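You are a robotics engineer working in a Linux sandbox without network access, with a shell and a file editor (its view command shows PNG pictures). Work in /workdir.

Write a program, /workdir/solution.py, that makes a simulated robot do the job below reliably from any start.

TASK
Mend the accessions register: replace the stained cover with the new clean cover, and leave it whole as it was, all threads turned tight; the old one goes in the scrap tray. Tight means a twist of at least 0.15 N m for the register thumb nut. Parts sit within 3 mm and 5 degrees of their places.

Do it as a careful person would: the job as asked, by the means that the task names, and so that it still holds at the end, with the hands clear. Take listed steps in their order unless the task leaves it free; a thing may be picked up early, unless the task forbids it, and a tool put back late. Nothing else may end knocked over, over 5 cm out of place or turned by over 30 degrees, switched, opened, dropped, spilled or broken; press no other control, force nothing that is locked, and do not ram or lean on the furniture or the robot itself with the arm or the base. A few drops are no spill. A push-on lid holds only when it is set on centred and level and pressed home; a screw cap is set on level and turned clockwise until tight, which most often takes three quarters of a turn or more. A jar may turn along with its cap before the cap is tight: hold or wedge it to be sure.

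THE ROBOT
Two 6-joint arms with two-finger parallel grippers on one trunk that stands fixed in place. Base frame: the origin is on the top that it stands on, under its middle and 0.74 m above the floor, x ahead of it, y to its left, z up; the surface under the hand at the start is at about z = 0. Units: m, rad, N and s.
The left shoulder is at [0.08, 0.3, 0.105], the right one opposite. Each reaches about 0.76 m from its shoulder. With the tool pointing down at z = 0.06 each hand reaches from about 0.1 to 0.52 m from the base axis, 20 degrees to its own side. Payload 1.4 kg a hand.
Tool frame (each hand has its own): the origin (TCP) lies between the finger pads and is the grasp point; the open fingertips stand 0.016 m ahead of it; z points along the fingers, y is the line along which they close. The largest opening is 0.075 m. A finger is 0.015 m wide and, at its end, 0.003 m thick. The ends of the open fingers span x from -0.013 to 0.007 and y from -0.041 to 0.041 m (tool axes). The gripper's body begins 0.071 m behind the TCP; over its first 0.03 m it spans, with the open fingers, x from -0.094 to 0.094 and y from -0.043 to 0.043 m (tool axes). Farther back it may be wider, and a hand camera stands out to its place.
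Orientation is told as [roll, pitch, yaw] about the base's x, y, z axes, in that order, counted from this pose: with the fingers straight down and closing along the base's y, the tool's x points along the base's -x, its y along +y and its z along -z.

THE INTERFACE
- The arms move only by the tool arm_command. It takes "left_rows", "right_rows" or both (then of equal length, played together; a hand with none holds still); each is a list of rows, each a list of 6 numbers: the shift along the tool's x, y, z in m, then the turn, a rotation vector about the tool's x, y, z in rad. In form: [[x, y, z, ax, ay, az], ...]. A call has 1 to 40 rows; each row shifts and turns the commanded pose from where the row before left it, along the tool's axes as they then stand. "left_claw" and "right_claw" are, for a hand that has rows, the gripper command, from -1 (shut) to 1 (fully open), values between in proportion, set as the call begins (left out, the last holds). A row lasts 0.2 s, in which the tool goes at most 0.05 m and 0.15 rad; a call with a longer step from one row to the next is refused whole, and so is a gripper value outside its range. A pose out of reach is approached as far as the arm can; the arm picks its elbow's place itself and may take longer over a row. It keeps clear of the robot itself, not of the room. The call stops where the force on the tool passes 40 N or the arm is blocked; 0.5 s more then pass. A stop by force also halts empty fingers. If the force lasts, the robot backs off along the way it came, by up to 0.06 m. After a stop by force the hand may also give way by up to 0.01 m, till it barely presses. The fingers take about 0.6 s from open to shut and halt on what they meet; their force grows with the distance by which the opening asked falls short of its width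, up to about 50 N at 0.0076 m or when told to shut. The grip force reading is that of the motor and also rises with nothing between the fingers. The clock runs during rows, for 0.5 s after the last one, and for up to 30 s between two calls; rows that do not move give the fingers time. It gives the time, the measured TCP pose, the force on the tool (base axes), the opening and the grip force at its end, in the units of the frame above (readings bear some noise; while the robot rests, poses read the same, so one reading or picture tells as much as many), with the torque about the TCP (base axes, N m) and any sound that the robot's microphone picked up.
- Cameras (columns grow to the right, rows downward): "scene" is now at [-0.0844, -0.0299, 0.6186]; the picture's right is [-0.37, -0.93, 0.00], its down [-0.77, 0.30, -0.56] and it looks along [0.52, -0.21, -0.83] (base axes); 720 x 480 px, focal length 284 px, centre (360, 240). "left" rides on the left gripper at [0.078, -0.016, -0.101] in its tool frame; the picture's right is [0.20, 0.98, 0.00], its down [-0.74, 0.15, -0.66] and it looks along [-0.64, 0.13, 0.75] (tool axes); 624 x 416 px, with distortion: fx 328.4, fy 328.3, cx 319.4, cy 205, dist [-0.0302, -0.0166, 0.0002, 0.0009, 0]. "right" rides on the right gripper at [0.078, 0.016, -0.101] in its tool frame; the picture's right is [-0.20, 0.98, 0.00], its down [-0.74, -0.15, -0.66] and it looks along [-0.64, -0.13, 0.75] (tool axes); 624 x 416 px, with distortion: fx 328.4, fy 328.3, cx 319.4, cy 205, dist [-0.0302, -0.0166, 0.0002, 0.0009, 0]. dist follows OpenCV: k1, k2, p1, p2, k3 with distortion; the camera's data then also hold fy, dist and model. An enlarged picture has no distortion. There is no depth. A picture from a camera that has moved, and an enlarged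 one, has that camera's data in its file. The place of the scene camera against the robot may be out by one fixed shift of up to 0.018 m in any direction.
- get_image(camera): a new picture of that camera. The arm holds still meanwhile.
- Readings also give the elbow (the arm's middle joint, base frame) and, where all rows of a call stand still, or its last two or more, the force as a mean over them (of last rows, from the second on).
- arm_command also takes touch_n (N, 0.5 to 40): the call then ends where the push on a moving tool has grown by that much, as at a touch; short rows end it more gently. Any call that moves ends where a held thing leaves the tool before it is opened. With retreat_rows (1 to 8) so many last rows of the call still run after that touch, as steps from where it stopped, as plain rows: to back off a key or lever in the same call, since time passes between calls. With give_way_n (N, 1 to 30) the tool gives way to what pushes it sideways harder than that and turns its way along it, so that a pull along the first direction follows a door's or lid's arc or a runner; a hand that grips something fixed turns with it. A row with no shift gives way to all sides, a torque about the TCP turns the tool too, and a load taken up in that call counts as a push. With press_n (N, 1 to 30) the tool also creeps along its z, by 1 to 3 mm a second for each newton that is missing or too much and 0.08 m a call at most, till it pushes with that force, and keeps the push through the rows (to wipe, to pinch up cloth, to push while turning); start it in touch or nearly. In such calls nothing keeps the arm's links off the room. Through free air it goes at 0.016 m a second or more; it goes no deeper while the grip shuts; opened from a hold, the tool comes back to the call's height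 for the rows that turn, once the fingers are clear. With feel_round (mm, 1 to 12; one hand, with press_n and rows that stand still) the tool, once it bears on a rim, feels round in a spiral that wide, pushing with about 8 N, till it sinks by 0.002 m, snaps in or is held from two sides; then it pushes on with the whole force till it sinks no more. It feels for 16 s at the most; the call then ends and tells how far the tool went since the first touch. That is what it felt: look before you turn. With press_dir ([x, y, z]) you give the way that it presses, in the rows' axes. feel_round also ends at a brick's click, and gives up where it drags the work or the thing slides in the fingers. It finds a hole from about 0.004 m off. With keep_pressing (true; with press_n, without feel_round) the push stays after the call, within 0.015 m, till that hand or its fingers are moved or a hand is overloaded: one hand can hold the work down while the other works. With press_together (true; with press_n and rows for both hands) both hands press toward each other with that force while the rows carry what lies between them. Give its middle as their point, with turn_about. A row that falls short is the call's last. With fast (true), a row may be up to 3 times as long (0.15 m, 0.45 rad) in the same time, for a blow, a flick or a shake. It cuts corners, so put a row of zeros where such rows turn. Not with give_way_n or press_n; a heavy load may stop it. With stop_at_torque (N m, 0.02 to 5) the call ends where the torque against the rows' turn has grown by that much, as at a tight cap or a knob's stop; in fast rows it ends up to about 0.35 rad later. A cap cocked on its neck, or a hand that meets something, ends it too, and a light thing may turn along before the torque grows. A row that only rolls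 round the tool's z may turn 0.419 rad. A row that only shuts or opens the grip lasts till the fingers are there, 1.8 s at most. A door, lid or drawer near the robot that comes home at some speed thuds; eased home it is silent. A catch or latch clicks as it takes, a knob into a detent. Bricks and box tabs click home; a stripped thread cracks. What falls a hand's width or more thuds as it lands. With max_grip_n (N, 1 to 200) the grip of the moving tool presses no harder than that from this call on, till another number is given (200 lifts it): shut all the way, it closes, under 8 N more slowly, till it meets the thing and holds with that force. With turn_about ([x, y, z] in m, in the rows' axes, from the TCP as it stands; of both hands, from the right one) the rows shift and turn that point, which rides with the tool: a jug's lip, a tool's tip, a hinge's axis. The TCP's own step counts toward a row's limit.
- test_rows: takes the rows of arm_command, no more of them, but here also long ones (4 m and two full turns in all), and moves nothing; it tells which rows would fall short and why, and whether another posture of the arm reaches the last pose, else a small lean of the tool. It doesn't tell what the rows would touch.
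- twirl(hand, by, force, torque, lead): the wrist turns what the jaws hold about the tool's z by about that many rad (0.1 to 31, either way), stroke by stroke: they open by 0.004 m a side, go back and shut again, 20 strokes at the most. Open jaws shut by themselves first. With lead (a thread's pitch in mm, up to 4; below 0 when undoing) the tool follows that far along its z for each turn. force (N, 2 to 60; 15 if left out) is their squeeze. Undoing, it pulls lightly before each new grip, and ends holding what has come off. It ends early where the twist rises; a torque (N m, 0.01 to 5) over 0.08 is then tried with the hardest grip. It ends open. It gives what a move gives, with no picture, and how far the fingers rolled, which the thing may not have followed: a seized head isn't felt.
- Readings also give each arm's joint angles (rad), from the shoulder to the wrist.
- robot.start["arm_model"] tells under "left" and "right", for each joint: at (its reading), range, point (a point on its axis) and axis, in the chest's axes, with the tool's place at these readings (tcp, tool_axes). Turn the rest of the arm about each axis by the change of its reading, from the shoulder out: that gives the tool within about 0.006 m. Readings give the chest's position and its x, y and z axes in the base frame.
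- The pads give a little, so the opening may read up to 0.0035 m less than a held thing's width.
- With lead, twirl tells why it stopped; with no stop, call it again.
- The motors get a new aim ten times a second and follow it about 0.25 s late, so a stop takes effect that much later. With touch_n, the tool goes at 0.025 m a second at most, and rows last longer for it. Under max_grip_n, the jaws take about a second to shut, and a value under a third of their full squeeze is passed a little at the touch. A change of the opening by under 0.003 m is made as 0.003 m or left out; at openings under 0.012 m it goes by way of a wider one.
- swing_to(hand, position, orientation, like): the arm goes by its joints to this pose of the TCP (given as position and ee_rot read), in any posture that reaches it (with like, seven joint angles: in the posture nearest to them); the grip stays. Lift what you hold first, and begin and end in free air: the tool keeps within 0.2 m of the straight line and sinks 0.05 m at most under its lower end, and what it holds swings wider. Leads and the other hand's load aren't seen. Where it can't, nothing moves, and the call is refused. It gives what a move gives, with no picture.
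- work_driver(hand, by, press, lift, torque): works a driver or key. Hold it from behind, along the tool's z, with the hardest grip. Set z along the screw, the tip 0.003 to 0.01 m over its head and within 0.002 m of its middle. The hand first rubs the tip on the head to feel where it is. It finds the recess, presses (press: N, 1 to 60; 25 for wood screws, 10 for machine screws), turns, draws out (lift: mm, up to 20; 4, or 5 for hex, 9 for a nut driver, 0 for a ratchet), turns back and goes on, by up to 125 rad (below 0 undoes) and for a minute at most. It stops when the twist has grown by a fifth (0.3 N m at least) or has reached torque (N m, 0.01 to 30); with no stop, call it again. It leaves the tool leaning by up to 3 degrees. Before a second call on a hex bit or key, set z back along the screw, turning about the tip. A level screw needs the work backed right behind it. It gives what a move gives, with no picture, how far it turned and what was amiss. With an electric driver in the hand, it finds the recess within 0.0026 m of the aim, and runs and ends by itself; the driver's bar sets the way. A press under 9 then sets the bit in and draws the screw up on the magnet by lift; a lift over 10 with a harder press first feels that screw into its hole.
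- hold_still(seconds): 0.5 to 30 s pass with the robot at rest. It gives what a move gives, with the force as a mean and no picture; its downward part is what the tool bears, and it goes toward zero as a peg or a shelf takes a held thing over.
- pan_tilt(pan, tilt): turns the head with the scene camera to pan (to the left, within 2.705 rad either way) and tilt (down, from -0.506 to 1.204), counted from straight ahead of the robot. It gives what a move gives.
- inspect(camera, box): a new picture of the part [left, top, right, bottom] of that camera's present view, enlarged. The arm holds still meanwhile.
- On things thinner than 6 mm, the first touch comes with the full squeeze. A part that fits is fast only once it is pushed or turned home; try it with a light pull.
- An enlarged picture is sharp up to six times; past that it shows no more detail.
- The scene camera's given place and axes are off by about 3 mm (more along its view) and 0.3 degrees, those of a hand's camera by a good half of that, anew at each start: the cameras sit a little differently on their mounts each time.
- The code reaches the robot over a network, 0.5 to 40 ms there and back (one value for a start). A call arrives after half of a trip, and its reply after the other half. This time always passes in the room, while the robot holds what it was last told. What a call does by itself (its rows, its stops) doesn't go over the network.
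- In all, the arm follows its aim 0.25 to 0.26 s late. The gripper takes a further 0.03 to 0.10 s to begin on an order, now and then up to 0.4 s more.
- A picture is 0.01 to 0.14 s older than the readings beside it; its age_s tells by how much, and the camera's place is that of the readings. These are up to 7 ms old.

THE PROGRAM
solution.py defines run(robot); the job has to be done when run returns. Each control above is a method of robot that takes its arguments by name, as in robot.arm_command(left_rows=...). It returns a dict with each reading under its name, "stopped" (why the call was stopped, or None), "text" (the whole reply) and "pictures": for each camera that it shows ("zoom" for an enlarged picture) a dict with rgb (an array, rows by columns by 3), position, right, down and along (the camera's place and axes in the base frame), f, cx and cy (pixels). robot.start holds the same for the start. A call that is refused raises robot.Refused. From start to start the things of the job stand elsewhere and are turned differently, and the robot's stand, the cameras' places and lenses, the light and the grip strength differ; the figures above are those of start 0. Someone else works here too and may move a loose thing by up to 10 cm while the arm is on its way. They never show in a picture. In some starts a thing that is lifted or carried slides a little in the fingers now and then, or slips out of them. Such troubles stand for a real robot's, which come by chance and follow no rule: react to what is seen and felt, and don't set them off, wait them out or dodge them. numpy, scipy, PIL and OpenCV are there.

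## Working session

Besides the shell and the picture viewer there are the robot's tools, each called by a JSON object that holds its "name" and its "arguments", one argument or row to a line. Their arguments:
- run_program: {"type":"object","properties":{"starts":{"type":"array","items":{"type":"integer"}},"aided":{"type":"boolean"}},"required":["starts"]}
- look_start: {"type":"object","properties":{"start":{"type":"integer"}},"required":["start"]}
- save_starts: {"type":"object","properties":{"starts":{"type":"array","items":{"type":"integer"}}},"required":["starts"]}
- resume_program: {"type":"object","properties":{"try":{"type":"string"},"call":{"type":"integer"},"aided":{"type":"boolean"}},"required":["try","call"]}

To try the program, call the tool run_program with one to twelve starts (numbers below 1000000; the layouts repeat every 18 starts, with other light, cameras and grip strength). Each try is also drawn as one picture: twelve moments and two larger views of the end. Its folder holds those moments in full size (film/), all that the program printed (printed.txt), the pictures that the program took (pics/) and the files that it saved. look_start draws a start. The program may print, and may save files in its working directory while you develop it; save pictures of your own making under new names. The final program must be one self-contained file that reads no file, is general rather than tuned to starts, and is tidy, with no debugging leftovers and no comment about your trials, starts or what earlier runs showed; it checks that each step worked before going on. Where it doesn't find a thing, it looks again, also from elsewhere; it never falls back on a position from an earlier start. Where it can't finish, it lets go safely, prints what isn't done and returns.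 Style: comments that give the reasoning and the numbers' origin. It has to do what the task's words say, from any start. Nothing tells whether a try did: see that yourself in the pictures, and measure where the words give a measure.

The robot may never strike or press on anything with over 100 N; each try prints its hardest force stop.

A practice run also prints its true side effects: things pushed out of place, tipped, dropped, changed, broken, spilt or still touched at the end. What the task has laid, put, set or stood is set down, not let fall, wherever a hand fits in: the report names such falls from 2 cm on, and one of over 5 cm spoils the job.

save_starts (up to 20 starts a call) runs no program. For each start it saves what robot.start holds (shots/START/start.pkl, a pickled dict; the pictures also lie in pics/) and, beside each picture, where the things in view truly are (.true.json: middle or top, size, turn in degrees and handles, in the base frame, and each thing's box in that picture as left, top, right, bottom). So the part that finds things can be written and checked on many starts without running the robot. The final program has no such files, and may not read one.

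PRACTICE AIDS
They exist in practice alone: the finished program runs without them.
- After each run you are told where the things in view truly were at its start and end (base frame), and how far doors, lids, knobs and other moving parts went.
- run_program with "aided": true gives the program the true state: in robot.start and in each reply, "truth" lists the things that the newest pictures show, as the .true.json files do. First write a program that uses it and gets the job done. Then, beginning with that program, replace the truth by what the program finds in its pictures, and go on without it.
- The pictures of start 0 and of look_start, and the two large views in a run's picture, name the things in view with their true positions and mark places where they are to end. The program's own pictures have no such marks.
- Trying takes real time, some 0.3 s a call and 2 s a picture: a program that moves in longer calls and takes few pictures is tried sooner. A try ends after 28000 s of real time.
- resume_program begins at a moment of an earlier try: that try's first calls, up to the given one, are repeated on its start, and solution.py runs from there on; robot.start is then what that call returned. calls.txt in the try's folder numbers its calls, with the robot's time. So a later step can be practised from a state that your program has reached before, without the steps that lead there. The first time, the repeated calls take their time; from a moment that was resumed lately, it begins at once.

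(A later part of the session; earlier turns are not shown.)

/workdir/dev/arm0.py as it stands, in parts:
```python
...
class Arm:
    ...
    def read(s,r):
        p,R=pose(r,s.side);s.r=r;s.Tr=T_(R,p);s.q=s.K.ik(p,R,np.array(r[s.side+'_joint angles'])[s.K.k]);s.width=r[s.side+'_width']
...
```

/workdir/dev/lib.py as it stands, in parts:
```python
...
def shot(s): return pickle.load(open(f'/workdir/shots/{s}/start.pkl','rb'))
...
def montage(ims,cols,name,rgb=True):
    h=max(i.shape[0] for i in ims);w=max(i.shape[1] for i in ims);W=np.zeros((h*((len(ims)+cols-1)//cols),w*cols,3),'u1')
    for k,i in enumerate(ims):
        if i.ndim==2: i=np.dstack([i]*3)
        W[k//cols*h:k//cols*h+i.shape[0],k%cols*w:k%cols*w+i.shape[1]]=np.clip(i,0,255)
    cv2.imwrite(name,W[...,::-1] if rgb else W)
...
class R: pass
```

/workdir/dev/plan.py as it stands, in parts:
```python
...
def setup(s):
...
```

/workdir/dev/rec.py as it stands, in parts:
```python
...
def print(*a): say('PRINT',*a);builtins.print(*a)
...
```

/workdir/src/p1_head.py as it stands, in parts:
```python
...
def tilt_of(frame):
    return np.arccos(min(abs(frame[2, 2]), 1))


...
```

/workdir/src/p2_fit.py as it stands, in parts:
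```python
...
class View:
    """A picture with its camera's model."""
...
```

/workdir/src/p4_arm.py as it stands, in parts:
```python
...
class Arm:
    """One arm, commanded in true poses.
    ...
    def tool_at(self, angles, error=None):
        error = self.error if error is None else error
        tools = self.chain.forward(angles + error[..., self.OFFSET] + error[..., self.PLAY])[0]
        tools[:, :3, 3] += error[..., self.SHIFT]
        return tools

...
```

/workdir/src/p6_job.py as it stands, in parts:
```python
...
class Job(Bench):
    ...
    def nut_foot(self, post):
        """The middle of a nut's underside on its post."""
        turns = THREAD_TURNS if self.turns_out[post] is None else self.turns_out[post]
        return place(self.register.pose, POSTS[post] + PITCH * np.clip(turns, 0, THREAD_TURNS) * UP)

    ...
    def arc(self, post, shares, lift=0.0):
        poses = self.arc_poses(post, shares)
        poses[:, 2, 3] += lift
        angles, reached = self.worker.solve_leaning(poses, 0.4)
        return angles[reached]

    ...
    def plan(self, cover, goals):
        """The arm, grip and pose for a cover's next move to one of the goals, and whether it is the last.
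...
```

```bash
cd /workdir && cat src/p3_scene.py; cat dev/rec.py dev/e11.py dev/e12.py dev/plan.py dev/mk.sh dev/ed.py
```

```text
# ------------------------------------------------------------------ finding things from above

CELL = 0.004
GRID = np.dstack(np.meshgrid(np.arange(-0.24, 0.84, CELL), np.arange(-0.76, 0.76, CELL), indexing='ij'))


def cells(points):
    """The grid's row and column under each point."""
    index = np.rint((points[..., :2] - GRID[0, 0]) / CELL).astype(int)
    return tuple(np.moveaxis(np.clip(index, 0, np.array(GRID.shape[:2]) - 1), -1, 0))


def outside(points, half_length, half_width):
    """How far points lie outside a rectangle about the origin; negative within."""
    return np.maximum(abs(points[..., 0]) - half_length, abs(points[..., 1]) - half_width)


class Overhead:
    """A picture redrawn as seen from straight above, true for things at one height.

    Its cells are sorted by their colour relative to the table's wood, which cancels the light
    and the camera's tint. The limits lie between the log ratios measured on the parts.
    """

    def __init__(self, view, height):
        points = place(inv(view.pose), np.dstack([GRID, np.full(GRID.shape[:2], height)]))
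        pixels = view.pixels(points)
        self.seen = view.shows(pixels) & (points[..., 2] > 0.05)
        colour = np.log(view.colours(pixels) + 4)
        # Most of what is orange in front of the robot is the table.
        orange = (np.diff(colour) < -0.15).all(-1) & (outside(GRID - (0.25, 0), 0.25, 0.5) < 0)
        wood = np.median(colour[self.seen & orange], axis=0)
        red, green, blue = np.moveaxis(colour - wood, -1, 0)
        redness, yellowness = red - green, green - blue
        grey = (redness < -0.19) & (yellowness < -0.2)
        self.wood = (abs(redness) < 0.12) & (abs(yellowness) < 0.16) & (green > -1.1)
        self.red = (redness > 0.2) & (yellowness < -0.15)
        self.stain = (abs(redness - 0.02) < 0.18) & (yellowness < -0.18) & (green > -0.5)
        self.black = (redness < -0.1) & (yellowness < -0.2) & (green < -0.4)
        self.grey = grey & (green > -0.6) & (green < 0.3)
        self.white = grey & (green >= 0.3)
        self.brass = (yellowness > 0.22) & (redness < 0.3)

    def match(self, pattern, turn):
        """The pose at which a pattern agrees best with the colours, and how well (1 is perfect).

        A pattern is a list of a region, the cells that speak for it, and those against it.
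        Hidden cells count for nothing. The yaws are searched coarsely, then finely.
        """
        reach = np.arange(-46, 47) * CELL
        local = np.dstack(np.meshgrid(reach, reach, indexing='ij'))
        votes = [(self.seen * (1.0 * pro - contra)).astype(np.float32) for _, pro, contra in pattern]

        def best_at(yaw):
            points = local @ spin(yaw * UP)[:2, :2]
            weights = [region(points).astype(np.float32) for region, _, _ in pattern]
            score = sum(cv2.filter2D(vote, -1, weight / weight.sum(), borderType=cv2.BORDER_CONSTANT)
                        for vote, weight in zip(votes, weights)) / len(pattern)
            cell = np.unravel_index(score.argmax(), score.shape)
            return score[cell], yaw, *GRID[cell]

        coarse = max(best_at(yaw) for yaw in np.arange(0, turn, np.radians(10)))
        score, yaw, x, y = max(best_at(coarse[1] + step) for step in np.radians(np.arange(-6, 6.1, 1.5)))
        return level((x, y, 0), yaw), score

    def find_cover(self, stained):
        def bar(points):
            return outside(points - (BAR_X, 0), BAR_HALF, HALF_WIDTH) < 0

        def red_part(points):
            return outside(points - (-0.066, 0), 0.009, HALF_WIDTH) < 0

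        def telling_part(points):          # where the old cover has its stain
            return outside(points - (0.04, -0.015), 0.055, 0.05) < 0

        def board(points):
            return outside(points - (BAR_HALF, 0), HALF_LENGTH - BAR_HALF, HALF_WIDTH) < 0

        def surround(points):
            return abs(outside(points, HALF_LENGTH, HALF_WIDTH) - 0.015) < 0.008

        telling, cloth = self.stain if stained else self.red, self.red | self.stain
        # The leaflet shows covers too, but on white paper.
        return self.match([(bar, self.black, ~self.black & ~self.brass),
                           (red_part, self.red, ~self.red), (telling_part, telling, ~telling),
                           (board, cloth, ~cloth),
                           (surround, self.wood | self.grey, 3 * self.white + self.red)], 2 * np.pi)

    def find_pages(self):
        def page(points):
            return outside(points, HALF_LENGTH, PAGE_Y) < 0

        def surround(points):
            return abs(outside(points, HALF_LENGTH, PAGE_Y) - 0.015) < 0.012

        return self.match([(page, self.white, ~self.white), (surround, ~self.white, 3 * self.white)], np.pi)

    def find_nuts(self, least):
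        """The middles of patches with that share of brass. A nut has 0.5 to 0.9; print and posts are thinner."""
        share = cv2.GaussianBlur((self.seen & self.brass).astype(np.float32), (0, 0), 0.5 * NUT_RADIUS / CELL)
        centres = cv2.connectedComponentsWithStats((share > least).astype(np.uint8))[3][1:]
        return GRID[0, 0] + CELL * centres[:, ::-1]

    def find_tray(self):
        def rim(points):
            return abs(outside(points, *TRAY_HALF) + 0.012) < 0.012

        def surround(points):
            return abs(outside(points, *TRAY_HALF) - 0.012) < 0.012

        metal = self.grey | self.black | self.white
        return self.match([(rim, metal, self.wood), (surround, self.wood, metal)], np.pi)


class Thing:
    """A part of the job: where it is believed to be, and how surely."""

    def __init__(self, name, edges, half_size):
        self.name, self.edges, self.half_size = name, edges, half_size
        self.pose = self.doubt = self.witness = None

    def lies(self, frame, shift, tilt=0.0):
        """Note a pose that is good to that shift. With no doubt of its tilt, its height is known too."""
        self.pose, self.witness = frame, None
        self.doubt = np.array([shift, shift, 0.1 * tilt, tilt, tilt, 6 * shift])

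    def corners(self, margin):
        """Points whose hull holds a cover or a nut, in its own frame."""
        length, width = np.add(self.half_size, margin)
        if length == width:
            return np.vstack([ring(z * UP, width) for z in (0, NUT_HEIGHT)])
        return np.vstack([box_corners((-length, length), (-width, width), (0, BOARD)),
                          box_corners((-length, BAR_X + BAR_HALF), (-width, width), (BAR_TOP,))])

    def distance(self, points):
        """How far points, seen from above, lie outside its outline."""
        return outside((points[..., :2] - self.pose[:2, 3]) @ self.pose[:2, :2], *self.half_size)


class Room:
    """Where the table is, and where something tall stands on it: the leaflet, by its white paper."""

    LEAN = 0.35          # the leaflet leans back by 0.5 m per m; only part of that is counted on

    def __init__(self):
        self.table = np.zeros(GRID.shape[:2], bool)
        self.tall = np.zeros(GRID.shape[:2], np.uint8)
        self.distance = np.ones(GRID.shape[:2])

    def add(self, overhead, low_things):
        low = np.any([thing.distance(GRID) < 0.01 for thing in low_things], axis=0)
        self.table |= binary_fill_holes(binary_closing(overhead.seen & overhead.wood | low, iterations=3))
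        paper = binary_closing(overhead.seen & overhead.white & ~low, iterations=2)
        for outline in cv2.findContours(paper.astype(np.uint8), cv2.RETR_EXTERNAL, cv2.CHAIN_APPROX_SIMPLE)[0]:
            if cv2.contourArea(outline) * CELL ** 2 > 0.01:
                cv2.fillConvexPoly(self.tall, cv2.convexHull(outline), 1)
        if self.tall.any():
            self.distance = CELL * (distance_transform_edt(1 - self.tall) - distance_transform_edt(self.tall))

    def clearance(self, points):
        return self.distance[cells(points)] + self.LEAN * points[..., 2]



# ======== development only
import pickle, os, time, traceback, sys
np.set_printoptions(precision=3,suppress=True,linewidth=200)
class Rec:
    def __init__(s,robot): s.robot=robot; s.log=[]; s.start=robot.start; s.note={}; s.Refused=robot.Refused; s.last=robot.start; s.n=0; s.t=robot.start['time']
    def __getattr__(s,name):
        def f(**kw):
            r=getattr(s.robot,name)(**kw);s.n+=1
            s.log.append(dict(name=name,kw=kw,r=r,note=dict(s.note),n=s.n))
            if 'time' in r: s.last=r;s.t=r['time']
            if r.get('stopped'): say('STOP',r['stopped'][:110])
            for k in r:
                if 'reach' in k or 'sound' in k or 'hear' in k or 'leant' in k: say('NOTE',k[:30],str(r[k])[:110])
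            return r
        return f
    def save(s): pickle.dump(dict(start=s.start,log=s.log),open('log.pkl','wb'))
RB=None;OUT=None
def say(*a):
    OUT.write(f'[{RB.n} {RB.t:.0f}] '+' '.join(f'{x:.3f}' if isinstance(x,float) else str(x) for x in a)+'\n');OUT.flush()
def truth(name,r=None): return [level([*t['centre'][:2],t['foot_top_z'][0]],np.radians(t['yaw'])) for t in (r or RB.last).get('truth',[]) if t['name']==name and 'centre' in t]
def draw(view,frame,model,name=None):
    im=view.image.astype('u1');E=model(inv(frame)[:3,3]);found,across,seen,sharp=find_edges(view,frame,E,3);u=view.pixels(place(frame,E[:,:3]))
    good=sharp&(abs(((u-found)*across).sum(1))<1.5)
    for p,s,g in zip(u,seen,good):
        if s: cv2.circle(im,(int(round(p[0])),int(round(p[1]))),1,(0,255,0) if g else (0,128,255),-1)
    if name: cv2.imwrite(name,im[...,::-1])
    return im
_fit=Fit.__init__
def _fit2(s,view,model,guess,doubt,tries=1):
    _fit(s,view,model,guess,doubt,tries)
    say('fit',model.__name__,'OK' if s.convincing else 'FAIL',s.matched,round(s.share,2),(s.twist[:3]*1e3).round(1),np.degrees(s.twist[3:]).round(1))
    draw(view,s.pose,model,f'f{RB.n:03d}.jpg')
Fit.__init__=_fit2
def _trace(cls,names):
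    for name in names:
        if not hasattr(cls,name): continue
        def mk(name,f):
            def g(s,*a,**k):
                say('>',name,*[getattr(x,'side',None) or getattr(x,'name',None) or (x if np.isscalar(x) else '') for x in a]);return f(s,*a,**k)
            return g
        setattr(cls,name,mk(name,getattr(cls,name)))
_trace(Job,'survey hold release reach_nut unscrew park_nut take put_down pick_cover carry pull_nearer approach start_afresh start_nut tighten screw_down set_down pick_nut slide_down'.split())
_follow=Arm.follow
def _follow2(s,path,touching=False,**o):
    r=_follow(s,path,touching,**o);d=gap(s.tool_at(path[-1])[0],s.tool)
    say('  mv',s.side[0],len(path),'F' if o.get('fast') else '','T' if touching else '','tcp',(s.tool[:3,3]*1e3).round(1),'miss',(d[:3]*1e3).round(1),((s.angles-path[-1])*1e3).round(0).astype(int),'w',round(s.width*1e3,1),'F',s.reading('wrist_force'),'Mz',s.reading('moment')[2]);return r
Arm.follow=_follow2
CK='/workdir/tmp/ck';os.makedirs(CK,exist_ok=True)
def _key(r): return '%.1f_%.4f_%.4f_%.4f'%(r['time'],r['left_position'][0],r['left_position'][1],r['right_position'][1])
class _P(pickle.Pickler):
    def persistent_id(s,o):
        if o is RB: return ('rb',)
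        if isinstance(o,type(say)) and o.__name__.endswith('_edges'): return ('g',o.__name__)
        if isinstance(o,type) and globals().get(o.__name__) is o and o.__name__ in ('Job','Arm','Chain','Room','Thing','View','Nut'): return ('g',o.__name__)
class _U(pickle.Unpickler):
    def persistent_load(s,p): return RB if p[0]=='rb' else globals()[p[1]]
def checkpoint(job,label):
    r=RB.hold_still(seconds=.5);say('CHECKPOINT',label,'call',RB.n)
    _P(open(f'{CK}/{_key(r)}.pkl','wb')).dump((job,label,RB.n,{k:v for k,v in RB.start.items() if k!='pictures'}))
def restore():
    if RB.start['time']==0: return Job(RB),None
    job,label,RB.n,RB.start=_U(open(CK+'/'+min(os.listdir(CK),key=lambda f:norm((np.array(f[:-4].split('_'),float)-np.array(_key(RB.start).split('_'),float))*[.01,1,1,1])),'rb')).load();job.arms[0].other,job.arms[1].other=job.arms[::-1];return job,label
def stages(steps):
    job,label=restore();names=[n for n,_ in steps]
    for n,f in steps[0 if label is None else names.index(label)+1:]:
        say('=====',n);f(job);checkpoint(job,n)
    return job
def run(robot):
    global RB,OUT
    RB=Rec(robot);OUT=open('trace.txt','w')
    try: go()
    except Exception: t='\n'.join(l[:150] for l in traceback.format_exc().split('\n') if l.strip(' ~^') and ' in g' not in l and 'say(' not in l);say(t[-900:]);print(t[-500:])
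    finally: RB.save()
import builtins
def print(*a): say('PRINT',*a);builtins.print(*a)
_ta=Arm.take_aim
def _ta2(s,goal,point):
    n=RB.n;b=s.dip_steps(goal,point);r=_ta(s,goal,point);say('  aim',RB.n-n,(b[3:]*1e3).round(1),'->',(s.dip_steps(goal,point)[3:]*1e3).round(1));return r
Arm.take_aim=_ta2
_ms=Arm.measure
def _ms2(s,thing,view,tries=1):
    r=_ms(s,thing,view,tries)
    if s.load and thing.name=='register': say('  load in register',(place(inv(thing.pose)@s.load_pose,POSTS.mean(0)*[1,1,0] if s.load.half_size[0]>.05 else 0*UP)*1e3).round(1),'tilt',round(np.degrees(tilt_of(s.load_pose)),1))
    return r
Arm.measure=_ms2
def tell():
    T=RB.last.get('truth',[]);say('TRUTH',[(t['name'][-7:],t['centre'],t['yaw'],t['tilt']) for t in T if 'centre' in t and 'leaf' not in t['name']])
def whole(extra=()):
    def step(name):
        def f(j):
            if not j.attempt(getattr(j,name)): j.free_hands();raise Exception('gave up '+name)
        return name,f
    return stages([step(n) for n in 'find_things draw_near_new_cover take_nuts_off scrap_old_cover fit_new_cover put_nuts_on tighten_in_turn check_all'.split()]+list(extra))
_tg=Job.tighten
def _tg2(s,post):
    a=s.turns_out[post];_tg(s,post);say('  TIGHTENED',post,float(a),'->',float(s.turns_out[post]),float(s.twist))
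Job.tighten=_tg2
_co=Job.comes_off
def _co2(s):
    r=_co(s);say('  comes_off',r);return r
Job.comes_off=_co2
def go(): whole()
ATTEMPTS=3
_st=Job.stroke
def _st2(s,post,share,fast=False):
    _st(s,post,share,fast)
    if not fast and 'truth' in RB.start:
        foot=s.nut_foot(post);r2=RB.get_image(camera=s.worker.side)
        T=[t for t in r2.get('truth',[]) if 'nut' in t['name'] and 'centre' in t and norm(t['centre'][:2]-foot[:2])<.03]
        say('  NUT',post,'hand',round(s.turns_out[post]*360),'true',[(t['yaw'],t['centre'][2]) for t in T],'Mz',float(s.twist))
Job.stroke=_st2
def undo(j):
    for post in (0,1):
        j.reach_nut(post);j.wind_back(post,.1);j.grip_nut(50);out=[]
        for k in range(7):
            j.stroke(post,min(j.share_now(post)+(.03 if k<2 else .1),1));out.append((round(j.turns_out[post]*6.28,2),float(j.twist)))
        say('UNDO',post,[(round(float(a-out[0][0]),2),b) for a,b in out]);j.leave_nut()
def go(): whole([('undo',undo)])
exec(open('/workdir/dev/lib.py').read())
def setup(s):
    global Overhead
    rb=R();rb.start=shot(s);j=Job(rb);tr=shot_truth(s)
    j.register.lies(tpose(tr,'stained cover')[0],.001);j.old.lies(j.register.pose,.001);j.new.lies(tpose(tr,'clean cover')[0],.001);j.tray.lies(tpose(tr,'scrap tray')[0],.001)
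    lf=[t for t in tr if t['name']=='register leaflet'][0];L=level(lf['centre'],np.radians(lf['yaw']))
    ov=R();ov.seen=np.ones(GRID.shape[:2],bool);ov.wood=ov.seen;loc=(GRID-L[:2,3])@L[:2,:2];ov.white=(loc[...,1]>-.096)&(abs(loc[...,0])<.21+.3*(loc[...,1]+.096))
    for a in j.arms: a.angles=REST.copy()
    j.survey=lambda t:None;j.scene=lambda:None;_O=Overhead;Overhead=lambda *a:ov;j.find_things()
    for p in j.posts_near_first():
        a=j.worker;a.angles=j.arc(p,[.5],.02)[0];a.load=j.nuts[p];j.turns_out[p]=None;j.nuts[p].lies(j.parking_place()@inv(NUT_GRIP),.001);a.load=None
    a.angles=REST.copy();Overhead=_O
    return j
def moves(j,cover,goals):
    out=''
    for k in range(4):
        t0=time.time();m=j.plan(cover,goals)
        if m is None:
            j.approach=lambda a,c,g,o:None;j.rest=j.rise=lambda *a:None;j.look=lambda *a,**k:None
            for a in j.arms: a.line=lambda *a,**k:None
            p0=cover.pose
            try: j.pull_nearer(cover)
            except Trouble as e: return out+f' FAIL {e}'
            out+=f" pull {norm(gap(p0,cover.pose)):.2f}";continue
        arm,grip,goal,last=m;arm.angles=arm.solve([level((*cover.pose[:2,3],j.carrying_height(cover,cover.pose[None])[0]),heading(cover.pose))@grip])[0][0]
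        arm.mount=np.eye(4);arm.held=inv(grip);arm.load=cover;arm.follow=lambda p:setattr(arm,'p',p) or True;j.check_load=lambda a:None
        try: j.carry(arm,goal);c=j.clearance(arm,arm.p,arm.tool_at(arm.p)@inv(grip));c=f'{c.min()*1e3:.0f}'+' o%.0f'%(arm.own_room(arm.p).min()*1e3)
        except Trouble as e: c='FAIL '+str(e)
        r=lambda P:norm(((P@grip)[:3,3]-arm.base)[:2])
        out+=f' [{arm.side[0]} t{tilt_of(grip):.2f} y{grip[1,3]*1e3:.0f} r{r(cover.pose):.2f}>{r(goal):.2f} c{c}'+('' if last else f' via {goal[:3,3].round(2)} {np.degrees(heading(goal)):.0f}')+']';cover.pose=goal;arm.angles=REST.copy();arm.load=None
        if last: return out
    return out+' FAIL many'
if __name__=='__main__':
  for s in range(18):
    j=setup(s);print(s,moves(j,j.old,j.in_tray()),'|',moves(j,j.new,j.over_posts()),flush=True)
cd /workdir; cat src/p*.py dev/rec.py dev/$1 > solution.py
def sub(f,a,b):
    s=open('/workdir/'+f).read();assert s.count(a)==1,(f,a,s.count(a));open('/workdir/'+f,'w').write(s.replace(a,b))
def cut(f,a,b,new):
    s=open('/workdir/'+f).read();i=s.index(a);j=s.index(b,i) if b else len(s);open('/workdir/'+f,'w').write(s[:i]+new+s[j:])
P1,P2,P3,P4,P5,P6=['src/'+x+'.py' for x in 'p1_head p2_fit p3_scene p4_arm p5_bench p6_job'.split()]
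```

```bash
cd /workdir && ls runs | tail -12; cat dev/lib.py; cut -c1-190 runs/032_start24/trace.txt | sed -n 1,90p
```

```text
025_start20
026_start20
027_start20
028_start31
029_start26
029_start27
030_start27
031_start10
032_start24
032_start28
032_start35
032_start45
import glob,pickle,time,json,os,sys
exec(''.join(open(f).read() for f in sorted(glob.glob('/workdir/src/p*.py'))))
np.set_printoptions(precision=3,suppress=True,linewidth=200)
def loadlog(run): return pickle.load(open(f'/workdir/runs/{run}/log.pkl','rb'))
def shot(s): return pickle.load(open(f'/workdir/shots/{s}/start.pkl','rb'))
def shot_truth(s): return json.load(open(glob.glob(f'/workdir/shots/{s}/pics/*scene*.true.json')[0]))['things']
def tpose(things,name): return [level([*t['centre'][:2],t['foot_top_z'][0]],np.radians(t['yaw'])) for t in things if t['name']==name and 'centre' in t]
def montage(ims,cols,name,rgb=True):
    h=max(i.shape[0] for i in ims);w=max(i.shape[1] for i in ims);W=np.zeros((h*((len(ims)+cols-1)//cols),w*cols,3),'u1')
    for k,i in enumerate(ims):
        if i.ndim==2: i=np.dstack([i]*3)
        W[k//cols*h:k//cols*h+i.shape[0],k%cols*w:k%cols*w+i.shape[1]]=np.clip(i,0,255)
    cv2.imwrite(name,W[...,::-1] if rgb else W)
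def draw(view,frame,model,name=None):
    im=view.image.astype('u1');E=model(inv(frame)[:3,3]);found,across,seen,sharp=find_edges(view,frame,E,3);u=view.pixels(place(frame,E[:,:3]))
    good=sharp&(abs(((u-found)*across).sum(1))<1.5)
    for p,s,g in zip(u,seen,good):
        if s: cv2.circle(im,(int(round(p[0])),int(round(p[1]))),1,(0,255,0) if g else (0,128,255),-1)
    if name: cv2.imwrite(name,im[...,::-1])
    return im
class R: pass
[0 0] ===== find_things
[0 0] > survey 
[1 6]   mv l 22   tcp [234.9 302.9 330.2] miss [-1.6  2.9  0.7] [-10  -4  -2   3   4 -10] w 75.100 F [0.4 0.7 2.5] Mz 0.010
[2 11]   mv r 22   tcp [ 236.1 -302.9  329.2] miss [-0.4 -2.9 -0.3] [-4  1 -1  3 12 -4] w 75.100 F [1.8 2.2 2.2] Mz -0.050
[5 12] fit register_edges OK 288 0.910 [3.  0.1 3.1] [-0.1 -2.3 -2.7]
[6 12] fit cover_edges OK 351 0.950 [ 1.4 -1.  -4.2] [-0.4 -0.6 -1.1]
[7 16] CHECKPOINT find_things call 7
[7 16] ===== draw_near_new_cover
[8 17] CHECKPOINT draw_near_new_cover call 8
[8 17] ===== take_nuts_off
[8 17] > reach_nut 0
[8 17] > hold
[8 17] > release
[10 25]   mv r 29   tcp [320.7  49.5 112. ] miss [-6.3 -2.5  0. ] [  4   2  -2  25 -10   3] w 75.100 F [-3.9 -6.9 -2.7] Mz -0.030
[11 25] fit register_edges OK 265 0.890 [-14.6  -9.5  -4.4] [ 2.1  1.8 -1.7]
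[13 36]   mv r 20   tcp [308.6  22.9  76.7] miss [-1.5 -0.9 -2.5] [4 5 1 4 6 5] w 0.000 F [3.5 3.5 0.6] Mz -0.020
[14 37]   mv r 3   tcp [309.5  23.5  49.7] miss [-0.5 -0.4 -1.7] [-1  5 -2  5 -3 -2] w 0.000 F [-0.1  1.4  1.9] Mz -0.070
[15 39]   mv r 4  T tcp [309.5  22.4  42. ] miss [-0.6 -1.5  7.6] [ -1 -10 -21  39  -1  -2] w 0.000 F [-2.8  0.5 12. ] Mz 0.030
[16 41] > approach left register  0.052
[18 48]   mv l 21   tcp [393.5 191.5 104.1] miss [ 0.8 -3.4 -0.7] [  5   9 -11   2  -6   4] w 52.000 F [-3.3  1.2 -1.8] Mz 0.060
[19 48] fit register_edges OK 171 0.560 [-6.8 14.4 14.5] [-3.1 -1.6  0.1]
[20 50]   mv l 2   tcp [390.8 192.7  71.1] miss [-2.2 -1.9 -1.6] [ 7  3  3  2 -1  4] w 52.000 F [-0.8 -0.2  1. ] Mz 0.060
[21 50] fit register_edges OK 157 0.530 [-0.2  0.8  0.2] [-0. -0.  0.]
[22 51]   mv l 2   tcp [392.2 194.9  54.7] miss [-0.8  0.5 -0.1] [ 0 -1  2  2 -1 -3] w 52.000 F [-0.3  0.3  1.8] Mz 0.000
[22 51] > unscrew 0
[23 54]   mv l 5 F  tcp [410.5 188.8  56.6] miss [15.6 -5.   1.8] [ -6   3  -4 -64   0  -4] w 53.000 F [ 3.6 -2.4  0.8] Mz 0.030
[24 54] fit register_edges FAIL 18 0.090 [ 0.9  0.3 -0.1] [0.  0.  0.1]
[25 56]   mv l 2   tcp [409.2 187.2  56.7] miss [14.4 -6.7  1.9] [ -1   2  -5 -60  -1  -3] w 53.000 F [ 4.6 -1.5 -1.3] Mz 0.000
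[26 57]   mv l 2   tcp [408.4 187.5  56.6] miss [13.6 -6.4  1.8] [  0   2  -4 -58   0  -3] w 53.400 F [ 6.1 -3.1 -0.1] Mz 0.040
[27 58]   mv l 2   tcp [402.3 190.5  57.9] miss [ 7.4 -3.3  3.1] [ -2  -7  -1 -31  -3  -3] w 53.400 F [ 8.4 -3.4  0. ] Mz 0.030
[29 65]   mv l 16 F T tcp [390.2 205.2  58.2] miss [-3.5 14.7  3.4] [-14 -10 -11  45  52   7] w 23.800 F [4.9 0.  2.3] Mz -0.030
[30 70]   mv l 16 F  tcp [362.9 229.2  61.4] miss [-32.   35.3   5.9] [-25 -14   8 165  63  40] w 51.300 F [1.4 4.  5. ] Mz 0.180
[31 70] fit register_edges FAIL 31 0.090 [ 0.8  0.7 -1. ] [0.1 0.1 0.2]
[32 72]   mv l 5   tcp [358.9 224.6  61.1] miss [-35.9  30.7   5.6] [-15 -10   2 183  47  24] w 51.300 F [-4.6  4.9  4.3] Mz 0.030
[33 74]   mv l 5   tcp [363.4 220.5  60.1] miss [-31.5  26.6   4.6] [ -9  -9   2 159  47  25] w 51.000 F [-4.   6.7 12. ] Mz 0.060
[34 76]   mv l 4   tcp [412.3 181.4  54.4] miss [ 17.4 -12.5  -1.1] [  3   7   1 -91 -17   1] w 51.300 F [-3.   5.   3.6] Mz 0.110
[35 79] PRINT Trouble: the jaws missed a thumb nut
[35 79] > start_afresh
[37 83]   mv l 3   tcp [434.9 151.1  90. ] miss [13.  -6.6  3.7] [ -3 -14  22 -86 -10   1] w 52.400 F [-0.6  0.2 -2.3] Mz 0.020
[37 83] > release
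[39 86]   mv r 4   tcp [309.6  28.5  86.9] miss [0.6 0.8 0.6] [ 0 -1  1 -5  1  1] w 0.000 F [-0.3  0.1 -2.2] Mz -0.020
[39 86] > survey 
[40 93]   mv l 25   tcp [231.  322.  317.6] miss [ 3.5  9.  -9.6] [-203   -8   53  -29 -190 -132] w 52.400 F [ 0.7 -1.3 -2.9] Mz 0.020
[41 99]   mv r 20   tcp [ 231.2 -293.   337.6] miss [-2.1 -1.1  2.4] [-20 -10  -2  -1 -18 -14] w 0.000 F [ 0.5  1.9 -2.9] Mz 0.010
[44 100] fit register_edges OK 277 0.870 [ 2.7  3.6 -2. ] [-0.   0.1  0.5]
[45 100] fit cover_edges OK 393 0.950 [ 1.4 -1.  -4.2] [-0.4  0.2  0.1]
[45 100] > reach_nut 0
[45 100] > hold
[45 100] > release
[46 105]   mv l 7   tcp [232.7 317.8 318.4] miss [ 5.3  4.9 -8.8] [-167    3   41  -24 -171 -101] w 52.400 F [-0.5  2.1 -4. ] Mz -0.060
[48 114]   mv r 29   tcp [335.2  44.1 114. ] miss [-2.5 -4.   2. ] [ 0 -5  2 18  1 -5] w 74.800 F [-4.2 -6.7 -2.5] Mz -0.050
[49 114] fit register_edges OK 262 0.910 [-2.1  0.1  0.5] [ 0.1  1.  -1. ]
[51 124]   mv r 21   tcp [337.6 -16.5  75.9] miss [-0.4 -0.1 -4.9] [ 0  9  6 -8 -2  4] w 0.000 F [ 3.   4.  -0.1] Mz -0.040
[52 126]   mv r 2   tcp [337.6 -15.7  50.2] miss [-0.5  0.6 -2.7] [ 2  6  2 -6  0  5] w 0.000 F [ 0.4 -0.5  1.6] Mz -0.040
[53 128]   mv r 4  T tcp [337.8 -16.7  42. ] miss [-0.2 -0.5  6.1] [  1  -6 -18  28   3   1] w 0.000 F [-1.5  1.3  7.7] Mz -0.030
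[54 130] > approach left register  0.052
[56 137]   mv l 27   tcp [456.1 149.1 108.5] miss [-1.9 -1.5  3. ] [  7  -9   3   5   2 -14] w 52.400 F [-5.1  3.2 -2.5] Mz 0.000
[57 137] fit register_edges OK 182 0.560 [-0.6  0.9 -0.8] [ 0.1  0.2 -0.3]
[58 139]   mv l 2   tcp [457.1 149.1  68.9] miss [-0.4 -1.5 -4.7] [ 3 10  3 -6  0  2] w 52.400 F [ 5.5 -1.6  0.8] Mz -0.030
[59 139] fit register_edges OK 173 0.590 [ 1.1  1.2 -0.6] [-0.2  0.2  0. ]
[60 141]   mv l 2   tcp [458.  148.6  51.2] miss [-0.1 -1.9 -4.7] [  3   5  10 -14  -2   0] w 52.400 F [ 6.1 -3.3  0. ] Mz 0.000
[61 142]   mv l 1   tcp [459.5 149.6  59.2] miss [ 1.6 -1.   3.5] [  3   6 -23  15   6   2] w 52.400 F [-0.3 -0.7 -2.1] Mz 0.070
[62 143]   mv l 1   tcp [455.1 149.   54.4] miss [-2.8 -1.7 -1.2] [  2  -6  13  -4 -12  -8] w 52.400 F [ 5.7 -3.5  0.9] Mz 0.010
[62 143] > unscrew 0
[63 145]   mv l 4 F  tcp [460.8 151.5  58.2] miss [1.5 1.6 2.4] [ 1 -2 -4  2 13  4] w 52.400 F [ 4.1 -2.9  0.7] Mz 0.030
[64 145] fit register_edges OK 78 0.440 [ 1.3  1.3 -0.4] [-0.   0.2  0.1]
[65 147]   mv l 1   tcp [459.8 148.9  56.4] miss [ 0.6 -0.9  0.8] [ 5  1 -3 -1 10  4] w 52.400 F [ 4.2 -1.2  1.1] Mz 0.050
[67 153]   mv l 16 F T tcp [456.2 145.2  56.9] miss [-1.7 -1.4  1.2] [  0  -7   7  -3 -11  -6] w 23.500 F [3.2 0.5 1.5] Mz -0.070
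[68 158]   mv l 15 F  tcp [461.9 154.9  57.3] miss [2.8 5.1 1. ] [-4 -1  2 -4 25  5] w 51.300 F [ 3.7 -1.4  1.3] Mz 0.020
[69 158] fit register_edges FAIL 68 0.190 [1.  1.2 0.4] [-0.  -0.4  0.8]
[70 159]   mv l 1   tcp [460.3 152.1  56.6] miss [1.2 2.2 0.5] [ 0 -1  2 -2 14 -2] w 51.300 F [ 0.3  1.5 -0.2] Mz 0.040
[72 166]   mv l 16 F T tcp [458.  145.2  57.8] miss [ 0.1 -1.4  1.7] [  4  -5   2  -5   3 -11] w 23.500 F [ 4.8 -1.4  1.7] Mz -0.060
[73 170]   mv l 15 F  tcp [456.3 148.2  57.2] miss [-2.9 -1.8  0.4] [ -1  -4   2   6 -20   0] w 51.700 F [ 4.7 -2.8  1.4] Mz 0.050
[74 170] fit register_edges FAIL 65 0.060 [-0.3 -0.1 -0.3] [ 0.  -0.4  0.5]
[75 171]   mv l 1   tcp [457.7 147.3  56.9] miss [-1.4 -2.6  0.1] [ 3  1 -3  5 -9 -7] w 51.700 F [-4.2  1.9 -0.5] Mz 0.040
[77 178]   mv l 16 F T tcp [458.3 146.3  57.9] miss [ 0.5 -0.3  1.1] [ 2 -6  5 -8  6 -7] w 23.500 F [ 3.  -1.   1.7] Mz -0.080
[78 182]   mv l 15 F  tcp [458.1 146.5  57.5] miss [-1.  -3.4  0.1] [  1   4  -9   7 -18   2] w 51.700 F [ 4.2 -3.   1.5] Mz 0.080
[79 182] fit register_edges FAIL 67 0.050 [ 1.1  0.2 -0.6] [ 0.  -0.3  0.8]
[80 184]   mv l 1   tcp [459.9 148.5  57.5] miss [ 0.8 -1.4  0.1] [ 1  3 -5 -1 -3  0] w 51.700 F [ 5.  -2.1  0.3] Mz 0.040
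[82 190]   mv l 16 F T tcp [458.3 145.9  58. ] miss [ 0.4 -0.7  0.5] [ 5 -2 -1 -2  8 -1] w 23.800 F [ 4.6 -1.2  2.2] Mz -0.050
[83 194]   mv l 15 F  tcp [458.3 147.2  57.5] miss [-0.8 -2.7 -0.5] [  1   2  -3   0 -16   7] w 51.700 F [ 4.5 -2.4  0.9] Mz 0.050
[84 194] fit register_edges FAIL 67 0.080 [ 0.  -0.2 -0.7] [ 0.  -0.4  0.7]
[86 201]   mv l 15 F T tcp [458.1 148.   57.6] miss [ 0.3  1.4 -0.5] [ 3 -4  5 -6 16 -5] w 24.100 F [ 2.5 -0.2 -0.2] Mz -0.050
[87 205]   mv l 15 F  tcp [457.8 147.9  57.7] miss [-1.3 -2.  -1.1] [  0   0   2  -2 -15   3] w 52.000 F [ 4.7 -2.1  0.2] Mz 0.040
[88 205] fit register_edges FAIL 64 0.050 [-0.3 -0.2 -0.8] [ 0.  -0.4  0.7]
[90 212]   mv l 16 F T tcp [457.8 147.7  57.8] miss [-0.1  1.1 -1. ] [ 3  1  0  0 15 -7] w 24.100 F [ 3.6 -0.9  1.2] Mz -0.050
[91 216]   mv l 15 F  tcp [457.9 146.2  58. ] miss [-1.2 -3.7 -1.4] [  3   6  -6   2 -15   9] w 52.000 F [ 4.9 -3.7  0.7] Mz 0.060
[92 216] fit register_edges FAIL 66 0.080 [ 0.1 -0.  -0.8] [-0.  -0.4  0.7]
[93 218]   mv l 1   tcp [459.4 149.2  57.8] miss [ 0.3 -0.7 -1.6] [ 1  5 -2 -2 -1  5] w 52.000 F [ 4.9 -3.6  1.5] Mz 0.010
[95 224]   mv l 16 F T tcp [457.9 145.8  58. ] miss [ 0.1 -0.8 -1.4] [ 1  2  3 -5 -2  0] w 23.800 F [ 3.7 -0.7 -0.5] Mz -0.030
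```

```bash
cd /workdir && ls shots | tr '\n' ' '; cat > tmp/a.py <<'E'
exec(open('/workdir/dev/plan.py').read().split("if __name__")[0])
for s in range(18):
    j=setup(s);out=[]
    for p in (0,1):
        j.turns_out[p]=0
        for lift in (0,.006,.012):
            q=j.arc(p,np.linspace(0,1,9),lift);T=j.worker.tool_at(q)
            out.append(round(max(tilt_of(t) for t in T),2))
        out.append(round(norm((j.nut_foot(p)-j.worker.base)[:2]),3))
    print(s,j.worker.side,[float(x) for x in out])
ims=[shot(s)['pictures']['left']['rgb'] for s in (0,1,2,3)]
montage(ims,2,'tmp/m.png')
E
python tmp/a.py
```

```text
0 1 10 11 12 13 14 15 16 17 2 3 4 5 6 7 8 9 0 left [0.0, 0.0, 0.0, 0.37, 0.0, 0.0, 0.0, 0.406]
1 left [0.0, 0.0, 0.0, 0.341, 0.0, 0.0, 0.0, 0.419]
2 left [0.0, 0.0, 0.0, 0.312, 0.0, 0.0, 0.0, 0.376]
3 left [0.0, 0.0, 0.0, 0.315, 0.0, 0.0, 0.0, 0.363]
4 left [0.0, 0.0, 0.0, 0.221, 0.0, 0.0, 0.0, 0.28]
5 left [0.0, 0.0, 0.0, 0.318, 0.0, 0.0, 0.0, 0.354]
6 left [0.0, 0.0, 0.0, 0.355, 0.0, 0.0, 0.0, 0.435]
7 left [0.0, 0.0, 0.0, 0.311, 0.0, 0.0, 0.0, 0.38]
8 left [0.0, 0.0, 0.0, 0.173, 0.0, 0.0, 0.0, 0.24]
9 left [0.0, 0.0, 0.0, 0.262, 0.0, 0.0, 0.0, 0.343]
10 left [0.0, 0.0, 0.0, 0.284, 0.0, 0.0, 0.0, 0.322]
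11 left [0.0, 0.0, 0.0, 0.231, 0.0, 0.0, 0.0, 0.303]
12 left [0.0, 0.0, 0.0, 0.282, 0.0, 0.0, 0.0, 0.289]
13 left [0.0, 0.0, 0.0, 0.373, 0.0, 0.0, 0.02, 0.44]
14 left [0.0, 0.0, 0.0, 0.226, 0.0, 0.0, 0.0, 0.292]
15 left [0.0, 0.0, 0.0, 0.268, 0.0, 0.0, 0.0, 0.337]
16 left [0.0, 0.0, 0.0, 0.338, 0.0, 0.0, 0.0, 0.423]
17 left [0.0, 0.0, 0.0, 0.404, 0.0, 0.0, 0.0, 0.418]
```

View /workdir/tmp/m.png

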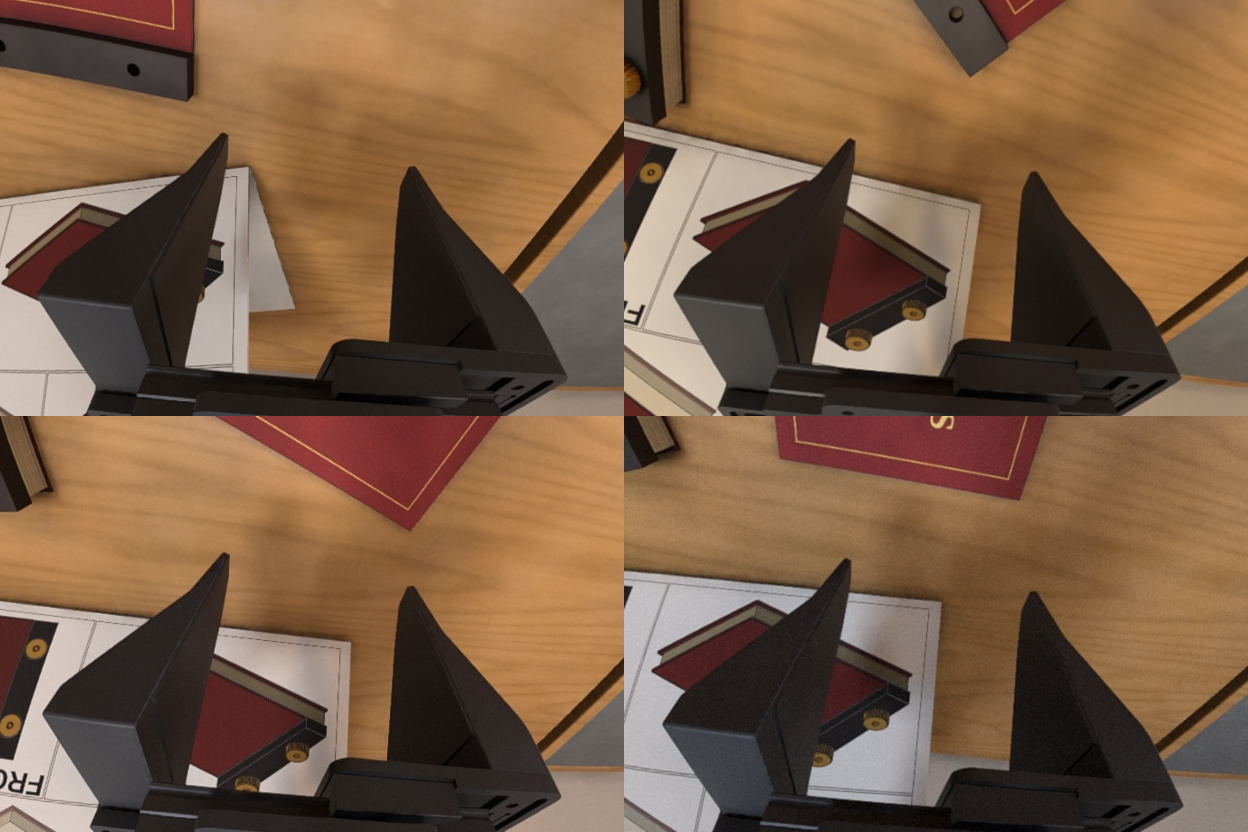

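{"name": "save_starts", "arguments": {
  "starts": [18,19,20,21,22,23,24,25,26,27,28,29,30,31,32,33,34,35,45,46]
}}

```text
shots/18: start.pkl, pics/000_scene.true.json, pics/000_right.true.json, pics/000_left.true.json
shots/19: start.pkl, pics/000_scene.true.json, pics/000_right.true.json, pics/000_left.true.json
shots/20: start.pkl, pics/000_scene.true.json, pics/000_right.true.json, pics/000_left.true.json
shots/21: start.pkl, pics/000_scene.true.json, pics/000_right.true.json, pics/000_left.true.json
shots/22: start.pkl, pics/000_scene.true.json, pics/000_right.true.json, pics/000_left.true.json
shots/23: start.pkl, pics/000_scene.true.json, pics/000_right.true.json, pics/000_left.true.json
shots/24: start.pkl, pics/000_scene.true.json, pics/000_right.true.json, pics/000_left.true.json
shots/25: start.pkl, pics/000_scene.true.json, pics/000_right.true.json, pics/000_left.true.json
shots/26: start.pkl, pics/000_scene.true.json, pics/000_right.true.json, pics/000_left.true.json
shots/27: start.pkl, pics/000_scene.true.json, pics/000_right.true.json, pics/000_left.true.json
shots/28: start.pkl, pics/000_scene.true.json, pics/000_right.true.json, pics/000_left.true.json
shots/29: start.pkl, pics/000_scene.true.json, pics/000_right.true.json, pics/000_left.true.json
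shots/30: start.pkl, pics/000_scene.true.json, pics/000_right.true.json, pics/000_left.true.json
shots/31: start.pkl, pics/000_scene.true.json, pics/000_right.true.json, pics/000_left.true.json
shots/32: start.pkl, pics/000_scene.true.json, pics/000_right.true.json, pics/000_left.true.json
shots/33: start.pkl, pics/000_scene.true.json, pics/000_right.true.json, pics/000_left.true.json
shots/34: start.pkl, pics/000_scene.true.json, pics/000_right.true.json, pics/000_left.true.json
shots/35: start.pkl, pics/000_scene.true.json, pics/000_right.true.json, pics/000_left.true.json
shots/45: start.pkl, pics/000_scene.true.json, pics/000_right.true.json, pics/000_left.true.json
shots/46: start.pkl, pics/000_scene.true.json, pics/000_right.true.json, pics/000_left.true.json
```

```bash
cd /workdir && cat > tmp/a.py <<'E'
exec(open('/workdir/dev/lib.py').read())
ims=[]
for s,side in ((0,'left'),(2,'right')):
    im=shot(s)['pictures'][side]['rgb'];im=(255*(im/255.)**.6)
    im=cv2.resize(im[110:400,20:600],None,fx=2.4,fy=2.4,interpolation=cv2.INTER_CUBIC);ims.append(im)
    st=shot(s);v=View(st['pictures'][side]);rb=R();rb.start=st;a=Arm(rb,side);print(inv(a.read_pose)@v.pose,a.width,v.focal,v.centre)
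montage(ims,1,'tmp/m.png')
E
python tmp/a.py
```

```text
[[ 0.203 -0.738 -0.643  0.079]
 [ 0.979  0.153  0.133 -0.015]
 [ 0.    -0.657  0.754 -0.101]
 [ 0.     0.     0.     1.   ]] 0.0751 [328.4 328.3] [318.9 204.5]
[[-0.202 -0.739 -0.643  0.077]
 [ 0.979 -0.154 -0.131  0.015]
 [-0.002 -0.656  0.755 -0.1  ]
 [ 0.     0.     0.     1.   ]] 0.0749 [328.4 328.3] [318.9 204.5]
```

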